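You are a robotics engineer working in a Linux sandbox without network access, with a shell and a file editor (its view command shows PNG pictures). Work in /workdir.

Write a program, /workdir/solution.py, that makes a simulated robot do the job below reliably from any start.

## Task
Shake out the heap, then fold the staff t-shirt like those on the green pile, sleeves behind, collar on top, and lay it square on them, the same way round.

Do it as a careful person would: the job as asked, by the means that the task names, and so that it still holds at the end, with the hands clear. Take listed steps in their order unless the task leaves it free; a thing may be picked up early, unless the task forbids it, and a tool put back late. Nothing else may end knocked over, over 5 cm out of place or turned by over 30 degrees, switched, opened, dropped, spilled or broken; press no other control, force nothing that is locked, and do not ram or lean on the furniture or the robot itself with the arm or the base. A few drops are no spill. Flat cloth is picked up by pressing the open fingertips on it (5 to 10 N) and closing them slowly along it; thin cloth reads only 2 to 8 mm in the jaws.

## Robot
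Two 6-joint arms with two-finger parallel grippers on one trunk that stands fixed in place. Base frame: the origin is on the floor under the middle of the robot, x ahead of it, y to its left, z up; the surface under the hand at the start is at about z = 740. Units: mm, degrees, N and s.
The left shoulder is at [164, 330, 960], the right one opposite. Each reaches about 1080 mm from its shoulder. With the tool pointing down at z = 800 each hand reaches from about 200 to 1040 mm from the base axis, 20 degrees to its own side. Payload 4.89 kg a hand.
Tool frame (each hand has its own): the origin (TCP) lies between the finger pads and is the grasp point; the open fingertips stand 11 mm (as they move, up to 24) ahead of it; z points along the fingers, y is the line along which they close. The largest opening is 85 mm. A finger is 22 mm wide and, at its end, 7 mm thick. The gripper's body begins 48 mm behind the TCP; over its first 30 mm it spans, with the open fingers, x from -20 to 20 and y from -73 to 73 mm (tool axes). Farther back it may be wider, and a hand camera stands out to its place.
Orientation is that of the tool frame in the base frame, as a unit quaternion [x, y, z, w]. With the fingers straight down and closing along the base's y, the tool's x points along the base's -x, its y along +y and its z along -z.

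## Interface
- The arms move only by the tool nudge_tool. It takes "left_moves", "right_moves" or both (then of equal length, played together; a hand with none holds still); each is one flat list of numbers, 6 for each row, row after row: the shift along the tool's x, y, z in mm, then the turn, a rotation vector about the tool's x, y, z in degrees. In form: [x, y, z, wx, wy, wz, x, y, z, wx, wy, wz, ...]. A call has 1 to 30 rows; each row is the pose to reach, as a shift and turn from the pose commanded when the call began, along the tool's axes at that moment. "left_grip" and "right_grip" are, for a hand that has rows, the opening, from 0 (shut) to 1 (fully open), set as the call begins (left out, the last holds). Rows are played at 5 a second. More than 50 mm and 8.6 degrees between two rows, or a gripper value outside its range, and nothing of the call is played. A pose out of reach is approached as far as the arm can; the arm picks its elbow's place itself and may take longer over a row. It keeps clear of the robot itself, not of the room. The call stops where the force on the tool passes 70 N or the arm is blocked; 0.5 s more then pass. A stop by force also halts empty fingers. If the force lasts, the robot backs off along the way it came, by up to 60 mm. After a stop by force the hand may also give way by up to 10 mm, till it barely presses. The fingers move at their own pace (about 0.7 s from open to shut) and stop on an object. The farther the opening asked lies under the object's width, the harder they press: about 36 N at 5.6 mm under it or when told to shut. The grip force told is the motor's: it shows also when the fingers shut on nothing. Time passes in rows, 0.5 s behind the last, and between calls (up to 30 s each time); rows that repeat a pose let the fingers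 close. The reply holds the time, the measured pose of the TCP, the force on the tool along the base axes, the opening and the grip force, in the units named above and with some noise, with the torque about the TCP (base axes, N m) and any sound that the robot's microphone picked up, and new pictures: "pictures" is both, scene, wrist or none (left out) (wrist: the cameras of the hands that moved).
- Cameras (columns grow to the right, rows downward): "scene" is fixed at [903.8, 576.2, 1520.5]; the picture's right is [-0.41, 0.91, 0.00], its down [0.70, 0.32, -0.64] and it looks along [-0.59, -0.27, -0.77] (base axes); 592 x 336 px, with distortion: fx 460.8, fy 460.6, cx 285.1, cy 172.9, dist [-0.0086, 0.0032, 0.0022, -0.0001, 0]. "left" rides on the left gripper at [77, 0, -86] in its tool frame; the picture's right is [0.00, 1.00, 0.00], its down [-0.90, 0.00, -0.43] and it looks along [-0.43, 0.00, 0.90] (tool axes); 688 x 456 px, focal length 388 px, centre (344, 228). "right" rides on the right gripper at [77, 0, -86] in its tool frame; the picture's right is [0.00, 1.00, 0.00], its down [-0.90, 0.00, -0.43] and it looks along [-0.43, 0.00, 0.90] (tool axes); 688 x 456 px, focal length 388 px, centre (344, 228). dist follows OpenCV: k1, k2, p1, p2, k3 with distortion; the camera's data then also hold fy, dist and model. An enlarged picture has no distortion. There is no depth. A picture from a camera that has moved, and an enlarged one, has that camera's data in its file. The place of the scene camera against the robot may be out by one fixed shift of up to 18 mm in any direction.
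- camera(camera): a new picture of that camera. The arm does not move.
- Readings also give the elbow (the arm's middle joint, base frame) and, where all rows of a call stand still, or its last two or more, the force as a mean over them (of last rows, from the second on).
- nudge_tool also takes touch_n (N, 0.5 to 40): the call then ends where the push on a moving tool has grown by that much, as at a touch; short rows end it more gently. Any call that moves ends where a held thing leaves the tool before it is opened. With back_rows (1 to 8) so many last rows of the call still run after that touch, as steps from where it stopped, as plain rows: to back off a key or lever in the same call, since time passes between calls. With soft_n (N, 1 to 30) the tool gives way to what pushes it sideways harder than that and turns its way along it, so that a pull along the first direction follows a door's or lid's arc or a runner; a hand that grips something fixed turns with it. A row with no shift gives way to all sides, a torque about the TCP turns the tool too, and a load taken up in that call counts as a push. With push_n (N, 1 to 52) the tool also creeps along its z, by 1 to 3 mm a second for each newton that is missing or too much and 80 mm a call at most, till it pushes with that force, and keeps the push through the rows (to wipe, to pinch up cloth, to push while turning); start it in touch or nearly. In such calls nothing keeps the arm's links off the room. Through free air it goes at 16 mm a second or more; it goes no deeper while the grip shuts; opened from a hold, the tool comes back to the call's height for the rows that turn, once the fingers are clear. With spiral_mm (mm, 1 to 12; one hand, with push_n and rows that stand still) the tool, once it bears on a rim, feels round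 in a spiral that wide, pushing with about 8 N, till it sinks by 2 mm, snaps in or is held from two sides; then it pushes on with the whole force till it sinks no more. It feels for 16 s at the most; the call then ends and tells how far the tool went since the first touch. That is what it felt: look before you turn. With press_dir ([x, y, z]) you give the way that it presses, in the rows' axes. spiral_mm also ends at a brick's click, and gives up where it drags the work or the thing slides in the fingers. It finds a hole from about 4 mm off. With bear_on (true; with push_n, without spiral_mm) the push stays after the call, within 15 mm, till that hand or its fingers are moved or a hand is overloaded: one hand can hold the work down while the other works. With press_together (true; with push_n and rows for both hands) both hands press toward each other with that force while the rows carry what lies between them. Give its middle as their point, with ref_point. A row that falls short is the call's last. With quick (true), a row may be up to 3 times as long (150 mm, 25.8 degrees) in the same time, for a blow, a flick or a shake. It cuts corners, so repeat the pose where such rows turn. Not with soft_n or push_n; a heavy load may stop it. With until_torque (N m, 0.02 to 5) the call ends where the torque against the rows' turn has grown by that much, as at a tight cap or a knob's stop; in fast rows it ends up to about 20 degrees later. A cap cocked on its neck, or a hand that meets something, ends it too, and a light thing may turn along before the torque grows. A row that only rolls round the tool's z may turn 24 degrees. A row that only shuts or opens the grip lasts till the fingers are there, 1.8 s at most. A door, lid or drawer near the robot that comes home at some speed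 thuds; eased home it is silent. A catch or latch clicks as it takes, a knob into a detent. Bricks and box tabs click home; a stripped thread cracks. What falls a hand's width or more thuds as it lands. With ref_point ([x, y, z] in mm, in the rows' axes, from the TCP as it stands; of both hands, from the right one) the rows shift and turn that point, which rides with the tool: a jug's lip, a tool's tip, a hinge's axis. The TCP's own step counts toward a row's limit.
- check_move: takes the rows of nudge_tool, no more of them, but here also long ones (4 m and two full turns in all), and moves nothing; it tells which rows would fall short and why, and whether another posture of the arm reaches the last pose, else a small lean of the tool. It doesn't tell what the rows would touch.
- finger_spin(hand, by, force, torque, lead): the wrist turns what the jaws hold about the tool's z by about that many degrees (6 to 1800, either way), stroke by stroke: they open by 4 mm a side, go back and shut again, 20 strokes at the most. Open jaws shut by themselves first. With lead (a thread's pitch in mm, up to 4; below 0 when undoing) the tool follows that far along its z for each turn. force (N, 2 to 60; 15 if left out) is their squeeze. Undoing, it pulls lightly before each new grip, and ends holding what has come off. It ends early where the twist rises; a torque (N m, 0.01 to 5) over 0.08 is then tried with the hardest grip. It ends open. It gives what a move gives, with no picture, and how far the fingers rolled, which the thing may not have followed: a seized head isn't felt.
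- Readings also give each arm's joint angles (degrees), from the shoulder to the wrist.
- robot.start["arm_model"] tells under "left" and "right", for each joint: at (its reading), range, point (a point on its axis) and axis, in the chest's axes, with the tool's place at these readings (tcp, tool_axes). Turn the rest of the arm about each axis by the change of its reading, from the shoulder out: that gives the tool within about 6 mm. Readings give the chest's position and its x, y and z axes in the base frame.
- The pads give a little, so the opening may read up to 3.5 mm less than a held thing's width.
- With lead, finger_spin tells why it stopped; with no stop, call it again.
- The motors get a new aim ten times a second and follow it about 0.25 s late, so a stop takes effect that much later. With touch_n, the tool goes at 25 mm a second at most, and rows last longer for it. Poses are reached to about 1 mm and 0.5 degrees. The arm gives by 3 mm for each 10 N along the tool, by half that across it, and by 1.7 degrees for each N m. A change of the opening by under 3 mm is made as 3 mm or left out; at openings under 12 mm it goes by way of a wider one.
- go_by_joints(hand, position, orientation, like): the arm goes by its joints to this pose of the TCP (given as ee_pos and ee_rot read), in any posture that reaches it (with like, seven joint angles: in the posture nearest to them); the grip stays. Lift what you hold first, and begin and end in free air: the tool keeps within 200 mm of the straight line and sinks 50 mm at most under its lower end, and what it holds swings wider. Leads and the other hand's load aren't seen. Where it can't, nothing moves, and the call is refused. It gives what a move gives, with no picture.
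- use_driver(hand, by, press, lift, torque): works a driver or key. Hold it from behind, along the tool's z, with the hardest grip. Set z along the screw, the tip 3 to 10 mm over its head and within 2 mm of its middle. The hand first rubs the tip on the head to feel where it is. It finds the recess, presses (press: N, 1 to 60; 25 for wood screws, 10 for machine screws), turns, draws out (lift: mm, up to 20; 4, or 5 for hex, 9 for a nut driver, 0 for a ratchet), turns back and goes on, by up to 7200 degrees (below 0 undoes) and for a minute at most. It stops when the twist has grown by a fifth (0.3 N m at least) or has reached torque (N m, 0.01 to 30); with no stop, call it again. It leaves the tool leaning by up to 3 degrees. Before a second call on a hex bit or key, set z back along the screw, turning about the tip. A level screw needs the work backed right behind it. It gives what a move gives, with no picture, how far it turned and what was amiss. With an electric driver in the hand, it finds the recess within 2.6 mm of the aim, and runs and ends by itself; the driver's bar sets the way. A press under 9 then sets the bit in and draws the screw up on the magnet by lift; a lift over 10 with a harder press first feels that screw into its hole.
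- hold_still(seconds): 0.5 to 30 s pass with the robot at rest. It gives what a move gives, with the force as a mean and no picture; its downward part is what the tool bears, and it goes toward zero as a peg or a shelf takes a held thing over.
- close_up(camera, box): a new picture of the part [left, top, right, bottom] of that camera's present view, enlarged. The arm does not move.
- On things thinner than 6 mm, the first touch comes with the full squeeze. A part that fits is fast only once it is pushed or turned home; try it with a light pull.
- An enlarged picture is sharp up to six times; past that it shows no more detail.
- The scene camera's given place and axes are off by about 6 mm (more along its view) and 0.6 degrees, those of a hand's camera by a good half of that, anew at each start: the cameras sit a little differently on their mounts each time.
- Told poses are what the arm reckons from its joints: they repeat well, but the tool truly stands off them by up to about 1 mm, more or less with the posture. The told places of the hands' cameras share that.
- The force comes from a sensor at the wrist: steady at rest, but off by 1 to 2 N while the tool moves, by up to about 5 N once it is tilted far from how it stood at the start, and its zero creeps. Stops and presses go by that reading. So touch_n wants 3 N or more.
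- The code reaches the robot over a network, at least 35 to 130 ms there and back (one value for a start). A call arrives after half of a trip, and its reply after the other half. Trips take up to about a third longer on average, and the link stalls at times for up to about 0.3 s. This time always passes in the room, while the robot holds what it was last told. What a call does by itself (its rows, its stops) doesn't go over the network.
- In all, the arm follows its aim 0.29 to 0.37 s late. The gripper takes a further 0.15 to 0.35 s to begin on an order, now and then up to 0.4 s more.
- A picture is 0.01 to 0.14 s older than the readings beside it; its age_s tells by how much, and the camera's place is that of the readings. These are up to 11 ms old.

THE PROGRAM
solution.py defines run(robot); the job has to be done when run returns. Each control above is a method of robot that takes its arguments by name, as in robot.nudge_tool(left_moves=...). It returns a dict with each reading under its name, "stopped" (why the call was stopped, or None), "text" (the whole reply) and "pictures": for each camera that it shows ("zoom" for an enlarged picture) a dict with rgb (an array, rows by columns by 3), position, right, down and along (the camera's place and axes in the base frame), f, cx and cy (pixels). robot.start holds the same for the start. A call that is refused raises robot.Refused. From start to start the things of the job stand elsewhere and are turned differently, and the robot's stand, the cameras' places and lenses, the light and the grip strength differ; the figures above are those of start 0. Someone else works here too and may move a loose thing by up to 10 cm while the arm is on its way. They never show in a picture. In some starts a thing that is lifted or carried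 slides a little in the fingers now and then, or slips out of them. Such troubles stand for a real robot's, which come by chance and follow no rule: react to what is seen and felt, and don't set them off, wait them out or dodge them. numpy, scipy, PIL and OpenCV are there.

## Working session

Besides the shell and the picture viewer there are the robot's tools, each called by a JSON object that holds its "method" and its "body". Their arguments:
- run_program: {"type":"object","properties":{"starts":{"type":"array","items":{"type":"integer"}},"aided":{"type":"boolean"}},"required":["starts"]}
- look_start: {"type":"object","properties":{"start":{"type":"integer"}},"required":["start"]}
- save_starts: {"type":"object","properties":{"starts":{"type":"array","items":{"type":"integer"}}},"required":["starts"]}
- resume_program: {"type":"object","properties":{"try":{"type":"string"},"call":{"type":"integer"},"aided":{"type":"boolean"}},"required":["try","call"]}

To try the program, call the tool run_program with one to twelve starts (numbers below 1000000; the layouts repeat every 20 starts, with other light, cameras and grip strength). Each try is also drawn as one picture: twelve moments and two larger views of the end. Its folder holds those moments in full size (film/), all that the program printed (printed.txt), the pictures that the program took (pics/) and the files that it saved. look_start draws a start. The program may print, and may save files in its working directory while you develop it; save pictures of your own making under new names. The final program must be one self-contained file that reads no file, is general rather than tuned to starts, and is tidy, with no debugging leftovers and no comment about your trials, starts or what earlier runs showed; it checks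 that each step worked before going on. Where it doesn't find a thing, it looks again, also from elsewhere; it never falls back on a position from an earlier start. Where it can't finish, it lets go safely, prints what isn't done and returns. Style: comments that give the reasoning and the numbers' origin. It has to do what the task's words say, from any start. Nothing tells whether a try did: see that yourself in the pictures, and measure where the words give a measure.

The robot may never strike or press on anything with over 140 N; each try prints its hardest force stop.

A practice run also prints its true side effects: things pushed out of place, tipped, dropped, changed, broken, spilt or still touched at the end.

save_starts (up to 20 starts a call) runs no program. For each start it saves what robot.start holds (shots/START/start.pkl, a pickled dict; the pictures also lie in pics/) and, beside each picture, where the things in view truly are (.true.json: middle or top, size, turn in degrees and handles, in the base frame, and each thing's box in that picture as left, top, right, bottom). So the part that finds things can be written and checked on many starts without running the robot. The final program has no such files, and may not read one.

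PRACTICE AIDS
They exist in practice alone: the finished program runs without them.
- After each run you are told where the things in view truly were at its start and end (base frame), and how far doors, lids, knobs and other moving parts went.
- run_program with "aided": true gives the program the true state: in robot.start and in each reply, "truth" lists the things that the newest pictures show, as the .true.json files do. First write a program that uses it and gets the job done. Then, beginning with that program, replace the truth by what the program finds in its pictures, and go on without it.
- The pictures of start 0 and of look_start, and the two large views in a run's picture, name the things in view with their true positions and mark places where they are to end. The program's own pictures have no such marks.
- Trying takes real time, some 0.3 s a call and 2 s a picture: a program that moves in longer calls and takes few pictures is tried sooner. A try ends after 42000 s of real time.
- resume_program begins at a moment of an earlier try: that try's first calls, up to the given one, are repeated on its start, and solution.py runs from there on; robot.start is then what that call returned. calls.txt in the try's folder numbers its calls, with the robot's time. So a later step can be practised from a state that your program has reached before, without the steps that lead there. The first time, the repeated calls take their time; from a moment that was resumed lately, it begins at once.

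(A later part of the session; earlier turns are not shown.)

```bash
cd /workdir; cat dev/p3_job.py
```

```text
# ------------------------------------------------------------------------------ the job
# The pile's shirts are 286 mm wide at the shoulders, 272 lower down, and about 365 long.
FOLDED_LENGTH, FOLDED_HALF = 366.0, 141.0
MIDDLE = 171.0          # v of the middle of the pile's bulk
PINCH_REACH = 985.0     # from the base axis, with the tool pitched by 30 degrees
LAY_REACH = 1050.0      # the same where the tool may lean freely
CROSSING = 262.0        # y; a right hand farther left than this gets in the left arm's way
LAST_STEP = 700.0       # s; no step is begun later than this, four times what the job needs


class Job:
    def __init__(self, robot):
        self.arms = Arms(robot)
        self.turns = {hand: np.zeros(3) for hand in HANDS}  # how each hand camera sits askew, degrees
        self.edge = None            # x of the table's near edge
        self.pile = None            # pose of the pile's top shirt
        self.top = TABLE + 38       # its height; a first guess of two shirts, felt in survey
        self.tub = None             # the near left corner of the tub's rim
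        self.margin = 0.0           # further room round pile and tub, once a move has met something
        self.grasp = None           # (bearing from the right hand to the left, their yaws) at the last pinch
        self.left_off = None        # where the left hand last let go of a shaken shirt
        self.piled = False          # whether the shirt is on the pile
        self.steps = []             # the names of the steps done so far
        self.failed = []            # the steps begun in vain since the last one that was done

    # -------------------------------------------------------------------------- looking
    def view(self, hand):
        return View(self.arms.picture(hand), self.turns[hand])

    def look_from(self, yaws=(0, 0), **places):
        """Opens the hands, takes them to these places with the cameras almost upright, and views."""
        way = {hand: (places[hand], yaw, -8 * along(yaw)) for hand, yaw in zip(HANDS, yaws) if hand in places}
        self.arms.move(way, dict(way, rows=1), grip={hand: 85 for hand in way})
        self.arms.take_readings(way)
        return [self.view(hand) for hand in way]

    @property
    def side(self):
        """y of the pile's left edge; the free table begins there."""
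        return self.pile.world([(u, v) for u in (-143, 143) for v in (30, 350)])[:, 1].max()

    def pile_corners(self, margin):
        return np.array([at(self.pile.world((u, v)), z) for u in (-140 - margin, 140 + margin)
                         for v in (-margin, 354 + margin) for z in (TABLE, self.top)])

    def find_pile(self, views):
        """The pile is the print with a folded shirt's outline round it. Keeps the last pose if hidden."""
        chart, best = Map(views, self.top - 3), 650     # mm of its 1200 mm outline that must match
        chart.cloth[:int(to_cell((self.edge, 0))[0]) - 10] = False
        for cup, way in chart.prints():
            rim, normals = chart.rim(chart.cloth)
            pose = PILE.refine(PILE.from_print(cup, way), rim, normals, cup)
            if 8 * len(PILE.matched(pose, rim, normals)) > best:
                self.pile, best = pose, 8 * len(PILE.matched(pose, rim, normals))
        return best > 650

    def find_tub(self, views):
        """The tub behind the pile is 100 mm high and 310 wide, and its rim much lighter than the table."""
        red = cv2.GaussianBlur(Map(views, TABLE + 100).rgb[..., 0], (0, 0), 1)
        places = to_mm(np.moveaxis(np.indices(GRID), 0, -1)) - (self.edge, self.side)
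        rim = blobs((red > 1.17) & (red - cv2.blur(red, (41, 41)) > 0.08) & (np.abs(places[..., 0] - 480) < 100)
                    & (np.abs(places[..., 1] + 130) < 330), 1500)
        if rim:     # a shadow may hide the rim's left end
            rim = points(rim[0])
            self.tub = np.array([rim[:, 0].min(), max(rim[:, 1].max(), min(rim[:, 1].min() + 310, self.side + 90))])
        elif self.tub is None:      # unseen: give it ample room
            self.tub = np.array([self.edge + 400, self.side + 90])
        self.set_solids()

    def set_solids(self):
        far, pile, room = 3000.0, self.pile_corners(self.margin), self.margin + 8
        self.arms.solids = [(np.array(low), np.array(high)) for low, high in (
            ((self.edge, -far, 0), (far, far, TABLE)),
            (pile.min(0), pile.max(0)),
            ((self.tub[0] - room, -far, 0), (far, self.tub[1] + room, TABLE + 100)),
            ((self.edge + 700, -far, 0), (far, far, far)),      # the wall behind the table
            ((self.edge - 100, -far, 0), (far, self.side - 580, far)))]    # the wall at its right end

    def survey(self):
        """Finds the table's edge, the pile and the tub, if need be from several places."""
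        for dx, dy in ((0, 0), (-60, -130), (70, 110), (0, -220)):
            views = self.look_from(left=(470 + dx, 480 + dy, 1320), right=(480 + dx, -100 + dy, 1290))
            self.edge = near_edge(views) or self.edge
            if self.edge and self.find_pile(views):
                self.find_tub(views)
                if self.calibrate():
                    break
        if self.pile is None:
            raise Setback("the green pile was not found")
        self.feel_pile()

    def calibrate(self):
        """Both cameras view the pile's cup, then again turned about: what is askew in a camera turns
        with it, so the sightings give that and, to about 10 mm, the pile's height."""
        cup, sightings = self.pile.world(PILE.cup), []
        for yaws in ((0, 0), (-160, 150)):
            places = {hand: at(cup + 15 * along(yaw) + (0, y), 1225) for hand, yaw, y in zip(HANDS, yaws, (250, -150))}
            for hand, view in zip(HANDS, self.look_from(yaws, **places)):
                seen = [place for place, _ in Map([view], self.top).prints() if norm(place - cup) < 25]
                if seen:
                    sightings.append((HANDS.index(hand), view, unit(view.axes @ (at(seen[0], self.top) - view.position))))

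        def misses(x):      # in tenths of a degree; a camera is seldom askew by over 0.4 degrees
            out = [x[3:] / 0.4]
            for k, view, ray in sightings:
                turned = Rot.from_rotvec(x[3 + 3 * k:6 + 3 * k], degrees=True).apply(view.axes @ (x[:3] - view.position))
                out.append(np.degrees(unit(turned) - ray) * 10)
            return np.concatenate(out)

        if len(sightings) < 3:
            return False
        result = optimize.least_squares(misses, np.append(at(cup, self.top), np.zeros(6)))
        if result.cost > 15:
            return False
        self.top = result.x[2]
        for k, hand in enumerate(HANDS):
            self.turns[hand] = self.turns[hand] + result.x[3 + 3 * k:6 + 3 * k]
        return True

    def feel_pile(self):
        """A light touch gives the pile's height to a millimetre, which the last lay needs."""
        def over(height, **pace):
            return dict(right=(at(self.pile.world((0, MIDDLE)), self.top + height), 0, (0, 0)), **pace)

        self.arms.move(over(150, left=self.parked("left")), over(30, speed=150), grip={"right": 0})
        self.arms.move(over(-15, speed=25), touch_n=3)
        if self.arms.last["stopped"]:
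            self.top = self.arms.tip("right")[2]
        self.arms.move(over(80, speed=300))

    def look(self):
        """The shirt on the free table or None, and whether the pile's print shows. The fingers hide
        the far corners of each picture, so three overlap."""
        x, z = self.edge + 110, 1240
        views = self.look_from(left=(x, self.side + 700, z), right=(x, self.side - 150, z))
        bare = self.find_pile(views[1:])
        self.find_tub(views[1:])
        for places in ((370, 90), (850, 530, 230)):
            for y in places:
                views += self.look_from(left=(x, self.side + y, z))
            if shirt := self.shirt_in(views):
                break
        return shirt, bare

    def shirt_in(self, views):
        chart = Map(views, TABLE + 5, self.pile_corners(12))
        on_table = chart.cloth.copy()
        on_table[:int(to_cell((self.edge, 0))[0])] = False
        found = blobs(on_table, 12000)      # a third of the heap
        done = [step for step in self.steps if step != "setback"]
        return Shirt(chart, found[0], self.edge, 270 if done[-1:] == ["lay_by_side"] else None) if found else None

    # -------------------------------------------------------------------------- pinching and carrying
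    def parked(self, hand):
        return at((self.edge + 90, self.side + (750 if hand == "left" else -260)), 1220), 0.0

    def pinch_poses(self, grips, slack=75, turn=0.0, stops=None, level=TABLE):
        """Poses for grips {hand: [(place, bearing to close along), ...]}, the first of each list by
        choice, or None. The closing may be off by slack degrees. Only a pitch along the fingers' width
        lets both tips touch. Turned on by turn degrees, the wrists must suit their later stops too."""
        arms, options, pitches = self.arms, {}, np.arange(-52, 53, 4)
        pitch_costs = np.abs(pitches) + 3 * np.maximum(np.abs(pitches) - 32, 0)
        for hand in HANDS:
            if hand not in grips:
                tip, yaw = arms.now[hand][:2] if hand in arms.holding() else self.parked(hand)
                options[hand] = arms.free_options(hand, tip, yaw, arms.now[hand][2])
                continue
            options[hand] = []
            headings = heading(hand, stops[hand]) if stops else None
            for (rank, (place, closing)), off, half in itertools.product(
                    enumerate(grips[hand]), range(-slack, slack + 1, 15), (-180, 0, 180)):
                yaw = wrap(closing - 90 + off, 180) + half
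                # Both fingertips (7 by 22 mm, 42 apart) have to land on the table.
                shift = max(self.edge + np.abs(along(yaw)) @ (11, 28) + 3 - place[0], 0)
                later = np.abs(yaw + turn - headings).max() if stops else 0
                cost = (45 * rank + 30 / max(slack, 1) * abs(off) + max(abs(off) - 45, 0) + 2 * shift
                        + 0.04 * abs(yaw - arms.now[hand][1]) + 4 * max(later - 150, 0))
                if later < 166:
                    tip = at(place + (shift, 0), level + 8)
                    options[hand] += arms.options(hand, tip, yaw, pitches[:, None] * along(yaw), cost + pitch_costs)
        if not all(options.values()):
            return None
        poses, fault = best_pair(options)
        approach = [dict(poses, **{hand: (poses[hand][0] + 130 * UP, poses[hand][1]) for hand in grips}), poses]
        return poses if fault < 4 and arms.plan(approach, arms.now)[1] < 18 else None

    def pair_poses(self, left, right, slack=75):
        """Poses for two lists of grips whose line is then turned parallel to the table's edge."""
        if not (left and right):
            return None
        turn, span = wrap(90 - bearing(left[0][0] - right[0][0])), norm(left[0][0] - right[0][0])
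        stops = np.array([(-45, 120), (450, 120)]) + (self.edge, self.side)
        return abs(turn) < 130 and self.pinch_poses({"left": left, "right": right}, slack, turn,
                                                    {"left": stops + (0, span), "right": stops})

    def pinch(self, poses, hands, opening=42.0, level=TABLE):
        """Presses the open fingertips on the cloth, closes them along it, and lifts a little."""
        arms = self.arms
        short = 57 - np.sqrt(57 ** 2 - (opening / 2 - 6.2) ** 2)    # the fingers swing on 57 mm links

        def above(height, upright=False, **pace):
            way = {}
            for hand in hands:
                tip, yaw, lean = poses[hand]
                # A pitched finger meets the cloth with its corner, 11 mm from its middle.
                z = level + height - deeper[hand] + 11 * np.sin(np.radians(norm(lean)))
                tip = at(tip, z) + short * attitude(yaw, lean).apply(UP)
                way[hand] = (tip, yaw) if upright else (tip, yaw, lean)
            return dict(way, **pace)

        deeper = {hand: 0.0 for hand in hands}
        down = [dict(poses, **above(130, upright=True)), above(70, speed=150)]  # at 150 mm/s a knock stays near 100 N
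        for _ in range(2):      # a hand that comes up empty tries again at once
            down, shut = down + [above(10, speed=120)], []
            if short > 4:       # wide fingers reach down to the cloth as they shut
                arms.move(*down, above(8), grip={hand: opening for hand in hands})
                arms.press_shut(hands)
            else:               # level with the table the tips press with about 6 N; they ease off as they shut
                arms.move(*down, above(-0.5, speed=40), grip={hand: opening for hand in hands})
                for hand in hands:      # under 5 N they slide on the cloth; the arm gives 0.3 mm a newton
                    deeper[hand] += np.clip(0.3 * (6.5 - arms.push(hand)), 0, 1.3)
                shut = [above(height, rows=2) for height in (2.5, -0.5, 2.5)]
            arms.move(*shut, above(38, speed=140), grip={hand: 0 for hand in hands})
            arms.take_readings(hands)
            if not (hands := [hand for hand in hands if hand not in arms.holding()]):
                break
            down = [above(30, rows=3)]
        else:
            raise Setback("a pinch came up empty")
        self.piled = False
        self.grasp = (bearing(arms.tip("left") - arms.tip("right")), {hand: arms.now[hand][1] for hand in HANDS})

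    def release(self, opening=36):
        """Opens the hands and takes them up, slowly till the cloth has dropped."""
        hands, now = self.arms.holding(), self.arms.now
        ways = [dict({hand: (now[hand][0] + rise * UP, *now[hand][1:kept]) for hand in hands}, **pace)
                for rise, kept, pace in ((3, 3, {"rows": 2}), (20, 3, {"speed": 55}), (100, 2, {"speed": 250}))]
        self.arms.move(*ways, grip={hand: opening for hand in hands})

    def line(self, middle, way, span, z, grasp=None, **pace):
        """A way point for both hands, span apart along a bearing; the tools turn with that line."""
        first, yaws = grasp or self.grasp
        return dict({hand: (at(middle + sign * span / 2 * along(way), z), yaws[hand] + way - first)
                     for hand, sign in zip(HANDS, (1, -1))}, **dict({"speed": 450}, **pace))

    def held_line(self):
        left, right = (self.arms.tip(hand)[:2] for hand in HANDS)
        return (left + right) / 2, norm(left - right)

    def hang(self, right_y, height, stretch=0.0, slack=0.0):
        """Lifts what both hands hold and hangs it in front of the table's edge. The span grows by
        stretch and then, by slack at the most, till the cloth pulls."""
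        start, span = self.held_line()
        first = 90 + wrap(self.grasp[0] - 90)
        self.grasp = (first, self.grasp[1])
        span += stretch
< truncated lines 259-356 >
...tretch=20, slack=130)   # the larger half is 460 mm deep
        # The line is slanted so that the free sleeve, under its middle, comes onto the table.
        self.drag(end, 90 - np.degrees((min(self.edge + 540, 980) - end[0]) / 750), 30)
        self.left_off = self.arms.tip("left")[:2]

    def side_poses(self, shirt):
        """Poses for a sleeve in the left hand and the hem corner under it in the right. A side lies
        free if it follows the pattern, or if its corner lies outside that, where no fold would."""
        for side in sorted((1, -1), key=lambda side: -shirt.found((side * 200, 0), (side * 400, 700))):
            hem = shirt.hem_grips(side, (0, -1))
            if hem and (shirt.found((side * 200, 280), (side * 290, 660)) >= 120
                        or (shirt.pose.own(hem[0][0]) * (side, 1) > (215, 500)).all()):
                if poses := self.pair_poses(shirt.sleeve_grips(side), hem):
                    return poses
        return None

    def lay_by_side(self, shirt, poses):
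        """Hung by one side the shirt falls open; it is laid along the table, hem to the right."""
        across, down = np.abs(shirt.pose.own(poses["left"][0][:2])) - np.abs(shirt.pose.own(poses["right"][0][:2]))
        self.pinch(poses, HANDS)
        end = self.right_end(470, 65, PINCH_REACH)
        self.hang(end[1], 680)      # it is 730 mm from cuff to cuff; a pull would pleat it at the armpit
        self.drag(end, 90 - np.clip(np.degrees(np.arctan2(across, -down)), -5, 16), 25)

    def hem_poses(self, shirt):
        """Poses for the hem's corners, in the hands that bring the print to face the robot."""
        sides = (-1, 1) if shirt.face == "front" else (1, -1)
        poses = self.pair_poses(*(shirt.hem_grips(side, (-side, 0)) for side in sides))
        return poses if poses and norm(poses["left"][0] - poses["right"][0]) > 280 else None

    def lay_by_hem(self, poses):
        """Lays the shirt print up with its hem far; the collar may hang over the table's edge."""
        self.pinch(poses, HANDS)
        end = self.right_end(520, min(150, CROSSING - self.side), LAY_REACH)      # 150: the sleeve passes the pile
        self.hang(end[1], 640, slack=min(450 - self.held_line()[1], 60))
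        # At full stretch the wrist lies low and has to pass over the pile.
        self.drag(end, 90, 25 if norm(end - BASE["right"][:2]) < PINCH_REACH else 65)

    # -------------------------------------------------------------------------- folding it
    def waist_poses(self, shirt, tuck):
        """Poses for the two ends of the row where the shirt is to be folded across, if no side is tucked
        in by over tuck mm. The word runs along the knit, so it tells that row even in sheared cloth."""
        if not shirt.printed or shirt.covers(130, 200, 570, shirt.printed) < 0.98:
            return None
        v = FOLDED_LENGTH
        widths = [shirt.width(side, v) for side in (-1, 1)]
        if min(widths) < HEM[0] - tuck or sum(widths) > 2 * HEM[0] + 40:
            return None
        grips = [[(shirt.printed.world((side * (width - 17), v)), shirt.printed.way)]
                 for side, width in zip((-1, 1), widths)]
        return self.pair_poses(*grips, slack=0)

    def fold_hem_under(self, poses):
        """Hung by the waist and drawn over the edge, the shirt lands on its own lower half."""
        self.pinch(poses, HANDS, 46)
        end = self.right_end(375, min(130, CROSSING - self.side), PINCH_REACH + 15, later=(0, 90))
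        self.hang(end[1], 380, stretch=5, slack=2 * (HEM[0] - 17) - self.held_line()[1])
        self.drag(end, 90, 10)

    def packet(self, shirt):
        """The pose of a shirt with its hem folded under, square to that fold and with v = 0 at the
        collar's points, and its length; None if it is not fit to go on the pile."""
        fold = shirt.printed and shirt.waist_fold()
        if not fold or abs(fold[1]) > 5:
            return None
        pose = SHIRT.from_print(shirt.printed.world(SHIRT.cup), shirt.printed.way + fold[1])
        u, v = pose.own(shirt.rim).T
        ends = u[np.abs(v - fold[0] + 25) < 15]
        # The front may lie shifted against the back; the collar then stays midway between the sides.
        # Width that is missing is tucked in on the narrower side.
        middle, tucked = (ends.min() + ends.max()) / 2, max(HEM[0] - np.ptp(ends) / 2, 0)
        middle -= np.clip(middle, -tucked, tucked)
        neck, shown = shirt.collar(Pose(pose.world((middle, 0)), pose.way))
        pose, length = Pose(pose.world((middle, neck)), pose.way), fold[0] - neck
        fit = (abs(middle) < 38 and abs(length - 2 - FOLDED_LENGTH) < 20 and shown > 0.45
               and shirt.covers(FOLDED_HALF + 30, 80, 320, pose) > 0.98)
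        return (pose, length) if fit else None

    def plan_lay(self, pose, length):
        """The packet is lifted by the line of one side fold, so that this sleeve hangs behind. The other
        sleeve is set down first, and the body is laid back over it: that makes the second side fold.
        Returns the poses of the pinch, the way points for laying and for leaving, and the side; or None."""
        plans = []
        side = 1 if pose.axes[0][1] < 0 else -1     # the side that both arms reach
        rows = np.array([max(2 * length - HEM[1] + 27, 92), length - 25])   # both hold the hem's layer too
        places = pose.world([(side * FOLDED_HALF, v) for v in rows])
        span = rows[1] - rows[0] + 2
        centre = self.pile.world((0, MIDDLE + rows.mean() - length / 2))
        outward = side * self.pile.axes[0]
        for order in (1, -1):                       # either hand may take the collar's end
            left, right = places[::order]
            first = 90 + wrap(bearing(left - right) - 90)
            last = 90 + wrap(self.pile.way + 90 + 90 * order - 90)
            poses = self.pinch_poses({"left": [(left, first + 90)], "right": [(right, first + 90)]}, 15,
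                                     last - first, {hand: centre + np.outer((140, -160), outward) for hand in HANDS})
            if not poses:
                continue
            grasp, start = (first, {hand: poses[hand][1] for hand in HANDS}), places.mean(0)

            def over(u, height, **pace):    # leaning, the fingers let the ridge they hold lie down
                return self.line(centre + u * outward, last, span, self.top + height, grasp, lean=-56 * outward, **pace)

            # The far sleeve hangs 473 mm down. From its touch the hands go over and down, till only the
            # front is left hanging, and then back on an arc about that fold. The ridge in the fingers
            # is 45 mm high, so they stop that far short of the pile's edge.
            hang = centre + 95 * outward
            lay = [self.line(start + share * (hang - start), first + turned * (last - first), span, self.top + z, grasp)
                   for share, turned, z in ((0.1, 0.06, 260), (0.35, 0.2, 520), (0.6, 0.5, 520), (1, 0.83, 510))]
            lay += [over(95, 495), over(95, 495, rows=4), over(95, 473, speed=200), over(-176, 260, speed=250),
                    over(-176, 260, rows=2), over(-72, 193, speed=250), over(96, 45, speed=200), over(96, 15, speed=100)]
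            # Once they have opened, the upper fingers stroke the ridge flat as they leave.
            leave = [over(98, 15, rows=4), over(146, 15, speed=55), over(146, 95, speed=250)]
            planned, fault = self.arms.plan(lay + leave, poses)
            upright = np.mean([norm(row[hand][2] + 56 * outward) for row in planned[-26:] for hand in HANDS])
            if fault < 25:
                cost = 3 * fault + upright + sum(norm(poses[hand][2]) for hand in HANDS) / 4
                plans.append((cost, order, poses, lay, leave, side))
        return min(plans)[2:] if plans else None

    def lay_on_pile(self, poses, lay, leave, side):
        def over(height, **pace):
            return dict(right=(at(self.pile.world((-side * 116, 332)), self.top + height), 0), **pace)

        self.pinch(poses, HANDS, opening=85)    # a narrower pinch leaves the lower layer lying
        self.arms.move(*lay)
        self.piled = True
        self.arms.move(*leave, grip={hand: 20 for hand in HANDS})
        # Where the waist fold crosses the second side fold the cloth bellies up; a pat of 3 N lays it down.
        self.arms.move(over(130, left=self.parked("left"), speed=400), over(75, speed=300), over(28, speed=150),
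                       over(12, speed=50), over(12, rows=2), over(90, speed=200), grip={hand: 30 for hand in HANDS})

    def flaws(self):
        """What is wrong with the shirt on the pile, as seen from above. The pile may have slid, but
        wherever the shirt is not square on it, the outline of both together is too large."""
        centre = self.pile.world((0, MIDDLE))
        views = self.look_from(left=at(centre + (-50, 400), 1230), right=at(centre + (-50, 0), 1230))
        chart = Map(views[1:], self.top + 14)
        masks = [mask for mask in blobs(chart.cloth, 20000) if sample(mask, centre)[0] > 0.5]
        prints = chart.prints(masks[0]) if masks else []
        if not prints:
            return ["the shirt's print does not show on the pile"]
        rim = chart.rim(masks[0])[0]
        frames = [Pose(prints[0][0], self.pile.way + turn) for turn in range(-15, 16)]
        frame = min(frames, key=lambda frame: np.ptp(frame.own(rim), axis=0).prod())
        own = frame.own(rim)
        print("Seen from above, shirt and pile together measure %.0f by %.0f mm" % tuple(np.ptp(own, axis=0)))
        excess = np.ptp(own, axis=0) - (286, FOLDED_LENGTH - 4)
        shift = (own.min(0) + own.max(0)) / 2 + (0, PILE.cup[1] - MIDDLE)
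        turn = wrap(prints[0][1] - frame.way)
        checks = {"the shirt's outline is %.0f by %.0f mm off the pile's size" % tuple(excess): np.abs(excess).max() > 26,
                  "the shirt's print lies %.0f mm off its place" % norm(shift): np.abs(shift).max() > 45,
                  "the shirt is folded %.0f degrees askew" % turn: abs(turn) > 8}
        return [text for text, wrong in checks.items() if wrong]

    # -------------------------------------------------------------------------- the whole
    def recover(self):
        """Frees the hands after a setback; that move may meet with one too."""
        for _ in range(3):
            stopped = self.arms.last["stopped"] or ""
            if self.tub is not None and ("force" in stopped or "blocked" in stopped):
                self.margin = min(self.margin + 15, 45)
                self.set_solids()
            try:
                return self.put_down()
            except Setback as setback:
                print("Setback: %s" % setback)

    def put_down(self):
        """Puts down what is still held, on the free part of the table, and takes the hands up."""
        arms = self.arms
        held = arms.holding()
        if held and all(arms.tip(hand)[2] < TABLE + 60 and arms.tip(hand)[0] > self.edge for hand in held):
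            self.release()      # hardly lifted: the shirt lies as it did
        elif len(held) == 2:
            arms.move(dict(right=(arms.tip("right") + 3 * UP, arms.now["right"][1]), rows=3), grip={"right": 40})
        hand = next(iter(arms.holding()), None)
        arms.move(dict({h: (at(arms.tip(h), max(arms.tip(h)[2], TABLE + (600 if h == hand else 300))), arms.now[h][1])
                        for h in HANDS}, speed=350))
        if hand:
            y = self.side + (400 if hand == "left" else 210)
            idle = {h: self.parked(h) for h in HANDS if h != hand}
            arms.move(dict(idle, **{hand: (at((self.edge + 220, y), TABLE + 800), 0)}),
                      {hand: (at((self.edge + 300, y + (300 if hand == "left" else 0)), TABLE + 80), 0), "speed": 400})
            self.release()

    def choices(self, shirt):
        """The steps that the shirt lies fit for, each with its arguments, the latest step first.
        A lay that has not helped twice is not done a third time."""
        recent = self.steps[-3:]
        if "fold_hem_under" in recent and (packet := self.packet(shirt)) and (plan := self.plan_lay(*packet)):
            yield (self.lay_on_pile, *plan)
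        hem = shirt.face and recent.count("lay_by_hem") < 2 and self.hem_poses(shirt)
        # A tuck of up to 65 mm ends up behind the side fold; it is put up with once the hem has hung.
        if poses := self.waist_poses(shirt, 40 if hem and "lay_by_hem" not in recent else 65):
            yield self.fold_hem_under, poses
        if hem:
            yield self.lay_by_hem, hem
        if not shirt.known:
            return
        if recent.count("lay_by_side") < 2 and (poses := self.side_poses(shirt)):
            yield self.lay_by_side, shirt, poses
        if shirt.spread > 0.75 and "lay_by_diagonal" not in recent and (poses := self.diagonal_poses(shirt)):
            yield self.lay_by_diagonal, poses, HANDS

    def do(self, step, *arguments):
        print("%.0f s: %s" % (self.arms.last["t"], step.__name__))
        self.failed.append(step)
        step(*arguments)
        self.failed.clear()
        self.steps.append(step.__name__)

    def advance(self):
        """Looks, and does the best step there is; one that has failed twice gives way to the next."""
        shirt, bare = self.look()
        if shirt:
            choice = next((choice for choice in self.choices(shirt) if self.failed.count(choice[0]) < 2), None)
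            self.do(*choice or (self.shake_out, self.first_grips(shirt)))
        elif not bare:      # it has dropped onto the pile
            self.piled = True
        elif not self.piled:
            raise Setback("the shirt is not to be seen")

    def work(self):
        """Returns what is left undone."""
        while self.arms.last["t"] < LAST_STEP and self.steps[-9:] != ["setback"] * 9:
            try:
                if "survey" not in self.steps:
                    self.do(self.survey)
                self.advance()
                if self.piled:
                    flaws = self.flaws()
                    if not flaws or self.arms.last["t"] > LAST_STEP - 200:     # no time for another fold
                        return flaws
                    print("To be folded again: " + "; ".join(flaws))
                    places = self.pile.world([(u, v) for u in (-90, 0, 90) for v in (300, 170, 70)])
                    grips = [(place, self.pile.way) for place in places[np.argsort(-places[:, 1])]]
                    self.do(self.shake_out, grips, self.top + 15)
            except (Setback, ValueError) as setback:    # ValueError: too little was seen to measure
                print("Setback: %s" % setback)
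                self.steps.append("setback")
                self.recover()
        return ["the shirt does not lie folded on the pile"]


def run(robot):
    undone = Job(robot).work()
    print("Not done: " + "; ".join(undone) if undone else "The shirt lies folded on the pile.")
```

```bash
cd /workdir; sed -n 255,360p dev/p3_job.py
```

```text
        start, span = self.held_line()
        first = 90 + wrap(self.grasp[0] - 90)
        self.grasp = (first, self.grasp[1])
        span += stretch
        middle = np.array([self.edge - 45, right_y + span / 2 + slack / 4])
        ways = [self.line(start + share * (middle - start), first + turned * (90 - first), span, TABLE + z)
                for share, turned, z in ((0.15, 0.1, 0.55 * height), (0.6, 0.75, height + 20), (1, 1, height))]
        self.arms.move(*ways)
        if slack > 5:
            self.arms.move(self.line(middle, 90, span + slack, TABLE + height, speed=22), touch_n=3)

    def drag(self, right_end, way, low):
        """Draws the hanging cloth over the table's edge, which smooths it, and lets go."""
        start, span = self.held_line()
        end = right_end + span / 2 * along(way)
        start = np.array([start[0], end[1]])
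        near = start + 105 / (end[0] - start[0]) * (end - start)
        self.arms.move(self.line(start, 90, span, TABLE + min(200, 0.35 * (end[0] - start[0]))),
                       self.line(near, 90 + 0.2 * (way - 90), span, TABLE + low + 50, speed=300),
                       self.line(end - (20, 0), way, span, TABLE + low + 25, speed=300),
                       self.line(end, way, span, TABLE + low, speed=100))
        self.release(30 if low < 12 else 40)

    def right_end(self, x, y, reach, later=(0, 0)):
        """The right hand's goal: this far from the edge and from the pile, or as near to that as its
        reach (to a later grip, this far from the goal) and the tub allow. Leaning away, the gripper
        needs 55 mm before the tub or 120 beside it."""
        shifts = np.array(list(itertools.product(range(0, -300, -5), range(0, 250, 5))))
        places = shifts + (self.edge + x, self.side + y)
        room = np.maximum((places - self.tub) * (-1, 1) - self.margin, 0) / (55, 120)
        fit = (distances(places + later, BASE["right"][:2]) <= reach) & (distances(room, 0) >= 1)
        return places[np.argmin(shifts @ (-1, 0.3) + 1000 * ~fit)]

    # -------------------------------------------------------------------------- opening the shirt
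    def draw_out(self, shake):
        """Hangs the shirt from the left hand and draws it out along the table. Its lowest corner
        trails last; returns the grip for that, and its distance from the hand."""
        arms, yaw = self.arms, self.arms.now["left"][1]
        # The shirt's diagonal is 790 mm. It is shaken over the free table, where a slip does no harm.
        top, start = (at((self.edge + x, self.side + y), TABLE + 830) for x, y in ((230, 270), (150, 110)))
        end = at((self.edge + 430, min(self.side + 900, 1030)), TABLE + 60)
        ways = [dict(left=(at(0.7 * arms.tip("left") + 0.3 * top, TABLE + 480), yaw), right=self.parked("right"), speed=450),
                dict(left=(top, 0), speed=450)]
        if shake:
            ways += [dict(left=(top - drop * UP, 0), speed=700) for drop in (110, 110, 0, 0) * 2]
        arms.move(*ways, dict(left=(start, 0), speed=250), dict(left=(start, 0), rows=3))
        # The swing has died down and the hand leads before it sinks; else the shirt lands on its own tail.
        lead, eye = start + (end - start) * (0.16, 0.16, 0.09), at((self.edge + 130, self.side + 110), 1180)
        arms.move(dict(left=(lead, 0), speed=260), dict(left=((lead + end) / 2, 0), speed=420),
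                  dict(left=(end, 0), right=(eye, 65), speed=480))
        chart = Map([self.view("right")], TABLE + 5, self.pile_corners(12))
        chart.cloth[:int(to_cell((self.edge, 0))[0])] = False
        found = blobs(chart.cloth, 4000)
        if not found:
            raise Setback("the shirt's tail was not seen")
        cloth = points(found[0])
        tail = grip_at(cloth, cloth[np.argmax(distances(cloth, end[:2]))])
        return tail, norm(at(tail[0], TABLE) - end)

    def first_grips(self, shirt):
        """Where to take a shirt that is to be shaken out: by a sleeve if possible, for then the lowest
        corner is the hem's opposite one. The tip that was held last would only give the same again."""
        grips = shirt.tips()
        if shirt.known:
            free = {side: shirt.found((side * 250, 60), (side * 400, 310)) for side in (1, -1)}
            cuffs = [grip for side in sorted(free, key=free.get, reverse=True) if free[side] >= 120
                     for grip in shirt.sleeve_grips(side)[:1]]
            grips = cuffs + sorted(grips, key=lambda grip: shirt.pose.own(grip[0])[1] > 330)
        if self.steps[-1:] == ["shake_out"]:
            grips = [grip for grip in grips if norm(grip[0] - self.left_off) > 130]
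        return grips

    def shake_out(self, grips, level=TABLE):
        """Works from any grip to two opposite corners, and lays the shirt folded along that diagonal."""
        arms, recent = self.arms, self.steps[-4:]
        skip = recent.count("setback") + max(recent.count("shake_out") - 2, 0)  # what failed is not tried again
        for needed in (650, 600, 560, 0):           # mm; the diagonal less two insets and some slack
            choices = (self.pinch_poses({"left": [grip]}, level=level) for grip in grips[skip:] + grips)
            if not (poses := next(filter(None, choices), None)):
                raise Setback("no tip of the shirt is in reach")
            self.pinch(poses, ["left"], level=level)
            tail, length = self.draw_out(shake=needed == 650)
            stops = np.array([(-45, 90), (450, 90)]) + (self.edge, self.side)
            turn = 90 - bearing(arms.tip("left")[:2] - tail[0])
            if poses := length > needed and self.pinch_poses({"right": [tail]}, turn=turn, stops={"right": stops}):
                break
            self.release()
            grips, skip, level = [tail], 0, TABLE
        else:
            raise Setback("the shirt's tail is out of the right hand's reach")
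        self.lay_by_diagonal(poses, ["right"])

    def diagonal_poses(self, shirt):
        """Poses for a sleeve in the left hand and the hem's opposite corner in the right."""
        choices = (self.pair_poses(shirt.sleeve_grips(side), shirt.hem_grips(-side, (0, -1))) for side in (1, -1))
        return next(filter(None, choices), None)

    def lay_by_diagonal(self, poses, hands):
        """Lays the shirt folded along its diagonal, which leaves one sleeve and one side lying free."""
        self.pinch(poses, hands)
        end = self.right_end(460, 65, PINCH_REACH - 30)
        self.hang(end[1], 500, stretch=20, slack=130)   # the larger half is 460 mm deep
        # The line is slanted so that the free sleeve, under its middle, comes onto the table.
        self.drag(end, 90 - np.degrees((min(self.edge + 540, 980) - end[0]) / 750), 30)
        self.left_off = self.arms.tip("left")[:2]
```

```bash
cd /workdir; cat dev/x.py; cat dev/xbuild.sh dev/build.sh; cat dev/xm.py
```

```text
def peek(job,tag):
    centre=job.pile.world((0,MIDDLE))
    views=job.look_from(left=at(centre+(-50,400),1230),right=at(centre+(-50,0),1230)); job.spy.camera('scene',tag); job.spy.camera('right',tag)
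    t=job.spy.truth
    if t: job.say(f"{tag}: top {t['top_z']} centre {t['centre']} corners {t['corners']}")
    v=views[1]; k=1.1; uv=np.stack(np.meshgrid(np.arange(-190,190,1/k),np.arange(-50,400,1/k)),-1); uv[...,0]*=-1; W=job.pile.world(uv.reshape(-1,2)); q=(np.c_[W,np.full(len(W),job.top+14)]-v.position)@(v.lens@v.axes).T; q=(q[:,:2]/q[:,2:]).reshape(uv.shape).astype(np.float32)
    im=(cv2.remap(v.rgb,q[...,0],q[...,1],cv2.INTER_CUBIC)[:,:,::-1]*260).clip(0,255).astype(np.uint8).copy()
    cv2.polylines(im,[((PILE.corners+(190,50))*k).round().astype(np.int32)],True,(255,0,255),1); cv2.putText(im,tag+(' %.0f'%t['top_z'] if t else ''),(5,18),0,.6,(0,255,255),2); job.k+=1; cv2.imwrite(f'x{job.k:02d}_{tag}.png',im)
def sideview(job,tag):
    """the left camera looks at the pile from its left, low"""
    c=job.pile.world((0,MIDDLE)); job.arms.move(dict(left=(at(c+(0,470),job.top+130),90,(0,-50)),right=job.parked('right')),dict(left=(at(c+(0,470),job.top+130),90,(0,-50)),rows=2),grip={'left':85})
    job.k+=1; cv2.imwrite(f'x{job.k:02d}_{tag}.png',job.arms.picture('left')['rgb'][:,:,::-1])
def pat(job,spots,z=12,opening=30,yaw=0):
    def o(uv,h,**p): return dict(right=(at(job.pile.world(uv),job.top+h),yaw),**p)
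    ways=[dict(o(spots[0],130),left=job.parked('left'),speed=400)]
    for uv in spots: ways+=[o(uv,60,speed=300),o(uv,28,speed=150),o(uv,z,speed=50),o(uv,z,rows=2),o(uv,60,speed=200)]
    job.arms.move(*ways,o(spots[-1],120),grip={'right':opening})
def begin(name):
    job=restore(robot,name); job.steps=['fold_hem_under']; neck,way,L=job.st['packet']; return job,Pose(neck,way),L
def lay(name,pats=([(-116,332)],)):
    job,pose,L=begin(name)
    try:
        poses,lay,leave,side=job.plan_lay(pose,L)
        job.pinch(poses,HANDS,opening=85); job.arms.move(*lay); job.arms.move(*leave,grip={h:20 for h in HANDS}); peek(job,'laid')
        for k,p in enumerate(pats): pat(job,[(side*u,v) for u,v in p]); peek(job,f'pat{k}')
    finally: job.save()
def scene(job,tag):
    job.k+=1; cv2.imwrite(f'x{job.k:02d}_{tag}.png',job.spy.camera('scene',tag)['pictures']['scene']['rgb'][:,:,::-1])
def lay2(name,rise=0,pats=()):
    job,pose,L=begin(name)
    try:
        poses,lay,leave,side=job.plan_lay(pose,L)
        leave[1]=dict(leave[1],**{h:(leave[1][h][0]+rise*UP,leave[1][h][1]) for h in HANDS})
        job.pinch(poses,HANDS,opening=85); scene(job,'before'); job.arms.move(*lay); scene(job,'down'); job.arms.move(*leave,grip={h:20 for h in HANDS}); scene(job,'left'); peek(job,'laid'); sideview(job,'side')
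        for k,p in enumerate(pats): pat(job,[(side*u,v) for u,v in p]); peek(job,f'pat{k}')
        if pats: sideview(job,'side')
    finally: job.save()
def hands(job,tag):
    for h in HANDS: job.k+=1; cv2.imwrite(f'x{job.k:02d}_{tag}.png',job.arms.picture(h)['rgb'][:,:,::-1])
def lay3(name,wait=15,slow=300,rise=5,watch=False,pats=([(-116,332),(-125,275)],),edit=None):
    job,pose,L=begin(name)
    try:
        poses,lay,leave,side=job.plan_lay(pose,L)
        leave[1]=dict(leave[1],**{h:(leave[1][h][0]+rise*UP,leave[1][h][1]) for h in HANDS})
        for w in lay[:5]: w['speed']=slow
        for w in lay[1:5]: w['rows']=5
        lay[5]['rows']=wait
        if edit: edit(job,lay,leave)
        job.pinch(poses,HANDS,opening=85)
        if watch:
            job.arms.move(*lay[:6]); scene(job,'hang'); hands(job,'hang'); job.arms.move(*lay[6:9]); scene(job,'over'); hands(job,'over'); job.arms.move(*lay[9:])
        else: job.arms.move(*lay)
        job.arms.move(*leave,grip={h:20 for h in HANDS}); peek(job,'laid')
        for k,p in enumerate(pats): pat(job,[(side*u,v) for u,v in p]); peek(job,f'pat{k}')
    finally: job.save()
cd /workdir; sh dev/build.sh; cat dev/xhead.py >> solution.py
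cd /workdir
(cat dev/p1_arms.py dev/p2_see.py dev/p3_job.py dev/tail.py; grep -v '^import' dev/draw.py; cat dev/variants.py) | sed 's/sys.modules.get(__name__) or NS/NS/' > solution.py
cat dev/p1_arms.py dev/p2_see.py dev/p3_job.py > /tmp/S.py
cp solution.py /tmp/devsol.py
import sys,glob,cv2,numpy as np
rows=[]
for r in sys.argv[1:]:
    ims=[cv2.imread(f) for f in sorted(glob.glob(f'/workdir/runs/{r}_start*/x*.png'))]
    rows+= [cv2.resize(i,(round(i.shape[1]*495/i.shape[0]),495)) for i in ims]
lines=[[]]
for i in rows:
    if sum(x.shape[1] for x in lines[-1])+i.shape[1]>1900: lines.append([])
    lines[-1].append(i)
lines=[np.hstack(l) for l in lines]; w=max(l.shape[1] for l in lines)
cv2.imwrite('/tmp/m.png',np.vstack([np.pad(l,((0,0),(0,w-l.shape[1]),(0,0))) for l in lines]))
```

```bash
cd /workdir; cat dev/p1_arms.py
```

```text
"""Shakes out the heaped staff t-shirt, folds it like those on the green pile, and lays it on them.

Cloth only lies flat after it has hung, so every step is the same: pinch two places, hang the shirt
from them, and draw it over the table's edge. What changes is the two places:

    shake_out        any tip, then the corner that hangs lowest: the shirt's diagonal
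    lay_by_side      a sleeve and the hem corner under it: the shirt falls open
    lay_by_hem       both hem corners: it comes to lie print up
    fold_hem_under   both ends of the waist row: the lower half goes behind
    lay_on_pile      both ends of one side fold: the sleeves go behind as it is set down

After each step the hand cameras map the table from above, and the next step is the latest one that
the shirt lies fit for. So a slip, an empty pinch or a moved thing only costs a step or two.
Units are mm, degrees, N and s, in the base frame.
"""
import itertools

import cv2
import numpy as np
from scipy import ndimage, optimize, spatial
from scipy.spatial.transform import Rotation as Rot

HANDS = ("left", "right")
UP = np.array([0.0, 0.0, 1.0])
TABLE = 740.0   # height of the table top, from the task


def norm(v):
    return float(np.linalg.norm(v))


def unit(v):
    return np.asarray(v, float) / max(norm(v), 1e-9)


def bearing(v):
    return float(np.degrees(np.arctan2(v[1], v[0])))


def along(degrees):
    return np.array([np.cos(np.radians(degrees)), np.sin(np.radians(degrees))])


def at(xy, z):
    return np.array([xy[0], xy[1], z], float)


def distances(places, place):
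    return np.linalg.norm(places - place, axis=-1)


def wrap(degrees, period=360.0):
    return (degrees + period / 2) % period - period / 2


# ------------------------------------------------------------------------------ the arms' shape
# Lengths are those of robot.start["arm_model"]: each arm works in an upright plane through its
# base axis, with the wrist 134 mm and the upper arm 138 mm to the inner side of that plane.
BASE = {"left": np.array([60.0, 420.0, 960.0]), "right": np.array([60.0, -420.0, 960.0])}
INNER = {"left": -1.0, "right": 1.0}
UPPER_ARM, FOREARM, WRIST_STEP, WRIST_TO_TCP = 425.0, 392.0, 100.0, 242.0
STRETCH = 798.0     # shoulder to wrist; 817 is the straight arm, which moves badly
TIP = 24.0          # the shut fingertips stand this far ahead of the TCP
# Radii of upper arm, elbow, forearm, two wrist links, gripper, fingers, camera, knuckles and finger
# links, with the margin that check_move keeps between the arms included.
RADII = np.repeat([86.0, 72, 54, 54, 48, 50, 33, 20, 15, 5], 6)
# The same for the room's solids, with the joints' housings; the fingertips are meant to touch.
BULK = np.repeat([80.0, 70, 78, 78, 60, 46, 0, 42, 26, 13], 6)
LEANS = np.array([[0.0, 0.0]] + [amount * along(way) for amount in (10, 20, 30, 42, 56, 72)
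                                 for way in range(0, 360, 30)])


def attitude(yaw, lean=(0.0, 0.0)):
    """Fingers down and closing along the bearing yaw + 90, then tipped so that they point
    towards the level vector lean, by its length in degrees."""
    lean = np.asarray(lean, float)
    tilt = np.stack([lean[..., 1], -lean[..., 0], 0 * lean[..., 0]], -1)
    return Rot.from_rotvec(tilt, degrees=True) * Rot.from_euler("yz", [180, yaw], degrees=True)


def heading(hand, p):
    """Bearing of the arm's plane when its wrist is above p."""
    d = np.asarray(p, float)[..., :2] - BASE[hand][:2]
    offset = np.arcsin(INNER[hand] * 134 / np.maximum(np.linalg.norm(d, axis=-1), 150))
    return np.degrees(np.arctan2(d[..., 1], d[..., 0]) - offset)


def arm_shape(hand, tip, yaw, leans):
    """For each lean: points along the links, the distance from shoulder to wrist, the last joint's angle."""
    x, y, z = np.moveaxis(attitude(yaw, leans).as_matrix(), -1, 0)
    tcp = tip - TIP * z
    wrist = tcp - WRIST_TO_TCP * z
    a = np.radians(heading(hand, wrist))
    normal = np.stack([-np.sin(a), np.cos(a), 0 * a], -1)
    step = np.cross(z, normal)
    roll = yaw - np.degrees(a)
    roll += wrap(np.degrees(np.arctan2(-(step * y).sum(-1), -(step * x).sum(-1))) - roll)
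    middle = wrist - WRIST_STEP * step / np.linalg.norm(step, axis=-1, keepdims=True)
    first = middle - 134 * INNER[hand] * normal
    stretch = np.linalg.norm(first - BASE[hand], axis=-1, keepdims=True)
    out, span = (first - BASE[hand]) / stretch, np.minimum(stretch, UPPER_ARM + FOREARM)
    foot = (UPPER_ARM ** 2 - FOREARM ** 2 + span ** 2) / (2 * span)
    elbow = BASE[hand] + foot * out + np.sqrt(np.maximum(UPPER_ARM ** 2 - foot ** 2, 0)) * np.cross(out, normal)
    inner = 138 * INNER[hand] * normal
    links = [(BASE[hand] + inner, elbow + inner), (elbow + inner, elbow), (elbow, first), (first, middle),
             (middle, wrist), (wrist - 20 * z, tcp - 70 * z), (tcp - 70 * z, tcp + 10 * z),
             (tcp - 86 * z, tcp - 86 * z + 77 * x), (tcp - 55 * z - 58 * y, tcp - 55 * z + 58 * y),
             (tcp - 15 * z - 36 * y, tcp - 15 * z + 36 * y)]
    return np.stack([p + t * (q - p) for p, q in links for t in np.linspace(0, 1, 6)], 1), stretch[:, 0], roll


def gap(one, other):
    """Room left between two arms given as points along their links."""
    return float((np.linalg.norm(one[:, None] - other[None], axis=2) - RADII[:, None] - RADII[None]).min())


def best_pair(options):
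    """Of each hand's (cost, fault, pose, shape), the cheapest two that keep clear of each other.
    Returns the poses and by how many mm they break a limit."""
    best = (np.inf,)
    ranked = [sorted(options[hand], key=lambda option: option[0])[:40] for hand in HANDS]
    for left, right in sorted(itertools.product(*ranked), key=lambda pair: pair[0][0] + pair[1][0]):
        if left[0] + right[0] >= best[0]:
            break
        room = gap(left[3], right[3])
        cost = left[0] + right[0] + 3 * max(45 - room, 0) + 200 * (room < 22)
        if cost < best[0]:
            best = (cost, {"left": left[2], "right": right[2]}, max(left[1], right[1], 25 - room))
    return best[1:]


class Setback(Exception):
    """A step did not come out as planned; the job looks again and goes on from what it sees."""


class Arms:
    """Moves the fingertips along way points, and leans each tool as reach and room demand.
    A hand's pose is (fingertip, yaw, lean)."""

    def __init__(self, robot):
        self.robot, self.last = robot, robot.start
        self.solids = []    # (lowest corner, highest corner) of what the links must keep off
        self.aim, self.now = {}, {hand: (None, 0.0) for hand in HANDS}
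        self.take_readings(HANDS)

    def take_readings(self, hands):
        """Goes on from where the hands are rather than from where they were sent."""
        for hand in hands:
            p, turn = np.array(self.last[hand + "_ee_pos"], float), Rot.from_quat(self.last[hand + "_ee_rot"])
            z, before = turn.apply(UP), self.now[hand][1]
            lean = unit(z[:2]) * np.degrees(np.arccos(np.clip(-z[2], -1, 1)))
            yaw = -(attitude(0, lean).inv() * turn).as_rotvec(degrees=True)[2]
            self.aim[hand] = (p, turn)
            self.now[hand] = (p + TIP * z, before + wrap(yaw - before), lean)

    def tip(self, hand):
        return self.now[hand][0]

    def holding(self):
        """The hands with cloth in them: it reads 2 to 8 mm, a thick bunch more, empty jaws 0."""
        return [hand for hand in HANDS if 0.8 < self.last[hand + "_grip_width"] < 25]

    def push(self, hand):
        return self.last[hand + "_force"][2]

    def nudge(self, **call):
        try:
            self.last = self.robot.nudge_tool(**call)
        except self.robot.Refused as refusal:
            raise Setback("a move was refused: %s" % refusal) from refusal

    def press_shut(self, hands):
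        """Shuts the fingers slowly under a steady push. They reach up to 13 mm farther as they shut,
        which the push control takes up; a hand held at its height would be jacked up by them."""
        call = {hand + "_moves": [0.0] * 6 * 6 for hand in hands}
        self.nudge(push_n=8, **call, **{hand + "_grip": 0 for hand in hands})
        self.take_readings(hands)

    def picture(self, camera):
        return self.robot.camera(camera=camera)["pictures"][camera]

    def options(self, hand, tip, yaw, leans, costs):
        """What best_pair wants, for each lean; the fault is by how many mm one arm breaks its limits."""
        shape, stretch, roll = arm_shape(hand, tip, yaw, leans)
        wrist = shape[:, 29]
        fault = np.maximum(stretch - STRETCH, 0)
        # A wrist near its own base axis swings the elbow about, towards the room's fittings.
        fault += np.maximum(290 - distances(wrist[:, :2], BASE[hand][:2]), 0)
        fault += np.maximum(np.abs(roll) - 168, 0) * 5   # the last joint ends at 175
        for low, high in self.solids:
            fault += np.maximum(BULK - distances(shape, shape.clip(low, high)), 0).max(1)
        return [(cost + 5 * bad + 200 * (bad >= 4), bad, (tip, yaw, lean), links)
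                for cost, bad, lean, links in zip(costs, fault, leans, shape)]

    def free_options(self, hand, tip, yaw, before, liked=(0.0, 0.0)):
        """Any lean will do; one near the liked lean, and near the last, is better."""
        leans = np.vstack([LEANS, before, liked])
        return self.options(hand, tip, yaw, leans, distances(leans, liked) + 0.6 * distances(leans, before))

    def plan(self, ways, now):
        """Rows for way points, and their worst fault. A way point gives (tip, yaw) or (tip, yaw, lean)
        for a hand or both, the speed in mm/s or the least number of rows, and perhaps a liked lean."""
        rows, worst = [], 0.0
        for way in ways:
            start = now
            goal = dict(start, **{h: (np.array(way[h][0], float), way[h][1], (*way[h], None)[2]) for h in HANDS if h in way})
            length = max(norm(goal[h][0] - start[h][0]) for h in HANDS)
            turn = max(abs(goal[h][1] - start[h][1]) for h in HANDS)
            count = max(int(np.ceil(max(5 * length / way.get("speed", 600), turn / 20))), way.get("rows", 1))
            stages = min(count, int(np.ceil(max(length / 80, turn / 40, 1))))
            for stage in range(1, stages + 1):
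                done, options = round(count * stage / stages), {}
                for h in HANDS:
                    tip, yaw = (a + (b - a) * done / count for a, b in zip(start[h][:2], goal[h][:2]))
                    if goal[h][2] is None or (h in way and stage < stages):
                        options[h] = self.free_options(h, tip, yaw, now[h][2], way.get("lean", (0.0, 0.0)))
                    else:
                        options[h] = self.options(h, tip, yaw, np.array([goal[h][2]], float), [0])
                end, fault = best_pair(options)
                swing = max(np.hypot(end[h][1] - now[h][1], norm(end[h][2] - now[h][2])) for h in HANDS)
                steps = max(done - round(count * (stage - 1) / stages), int(np.ceil(swing / 23)))
                rows += [{h: tuple(a + (b - a) * k / steps for a, b in zip(now[h], end[h])) for h in HANDS}
                         for k in range(1, steps + 1)]
                now, worst = end, max(worst, fault)
        return rows, worst

    def move(self, *ways, grip=None, touch_n=None):
        """Plays the way points; grip gives openings in mm. With touch_n the move may end early.
        Raises Setback if it is cut short otherwise, or if cloth slips out."""
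        grip = grip or {}
        hands = [h for h in HANDS if h in grip or any(h in way for way in ways)]
        held = set(self.holding()) - set(grip)
        rows, _ = self.plan(ways, self.now)
        for first in range(0, len(rows), 30):
            part, aims = rows[first:first + 30], {}
            call = {hand + "_grip": opening / 85 for hand, opening in grip.items()}
            if touch_n:
                call["touch_n"] = touch_n
            for hand in hands:
                p0, turn0 = self.aim[hand]
                turns = [attitude(*row[hand][1:]) for row in part]
                poses = [(p0, turn0)] + [(row[hand][0] - TIP * turn.apply(UP), turn) for row, turn in zip(part, turns)]
                call[hand + "_moves"] = [float(v) for p, turn in poses[1:] for v in (
                    *turn0.inv().apply(p - p0), *(turn0.inv() * turn).as_rotvec(degrees=True))]
                if any(norm(b[0] - a[0]) > 49.9 or np.degrees((a[1].inv() * b[1]).magnitude()) > 8.5
                       for a, b in zip(poses, poses[1:])):
                    call["quick"] = True
                aims[hand] = poses[-1]
            self.nudge(**call)
            stopped = self.last["stopped"]
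            if stopped or "out of reach" in self.last["text"]:
                self.take_readings(hands)
            else:
                self.aim.update(aims)
                self.now = part[-1]
            if held - set(self.holding()):
                raise Setback("the cloth slipped out")
            if stopped and touch_n:
                return
            if stopped or any(norm(self.aim[h][0] - aims[h][0]) > 20 for h in hands):
                raise Setback("a move was cut short: %s" % (stopped or "out of reach"))
```

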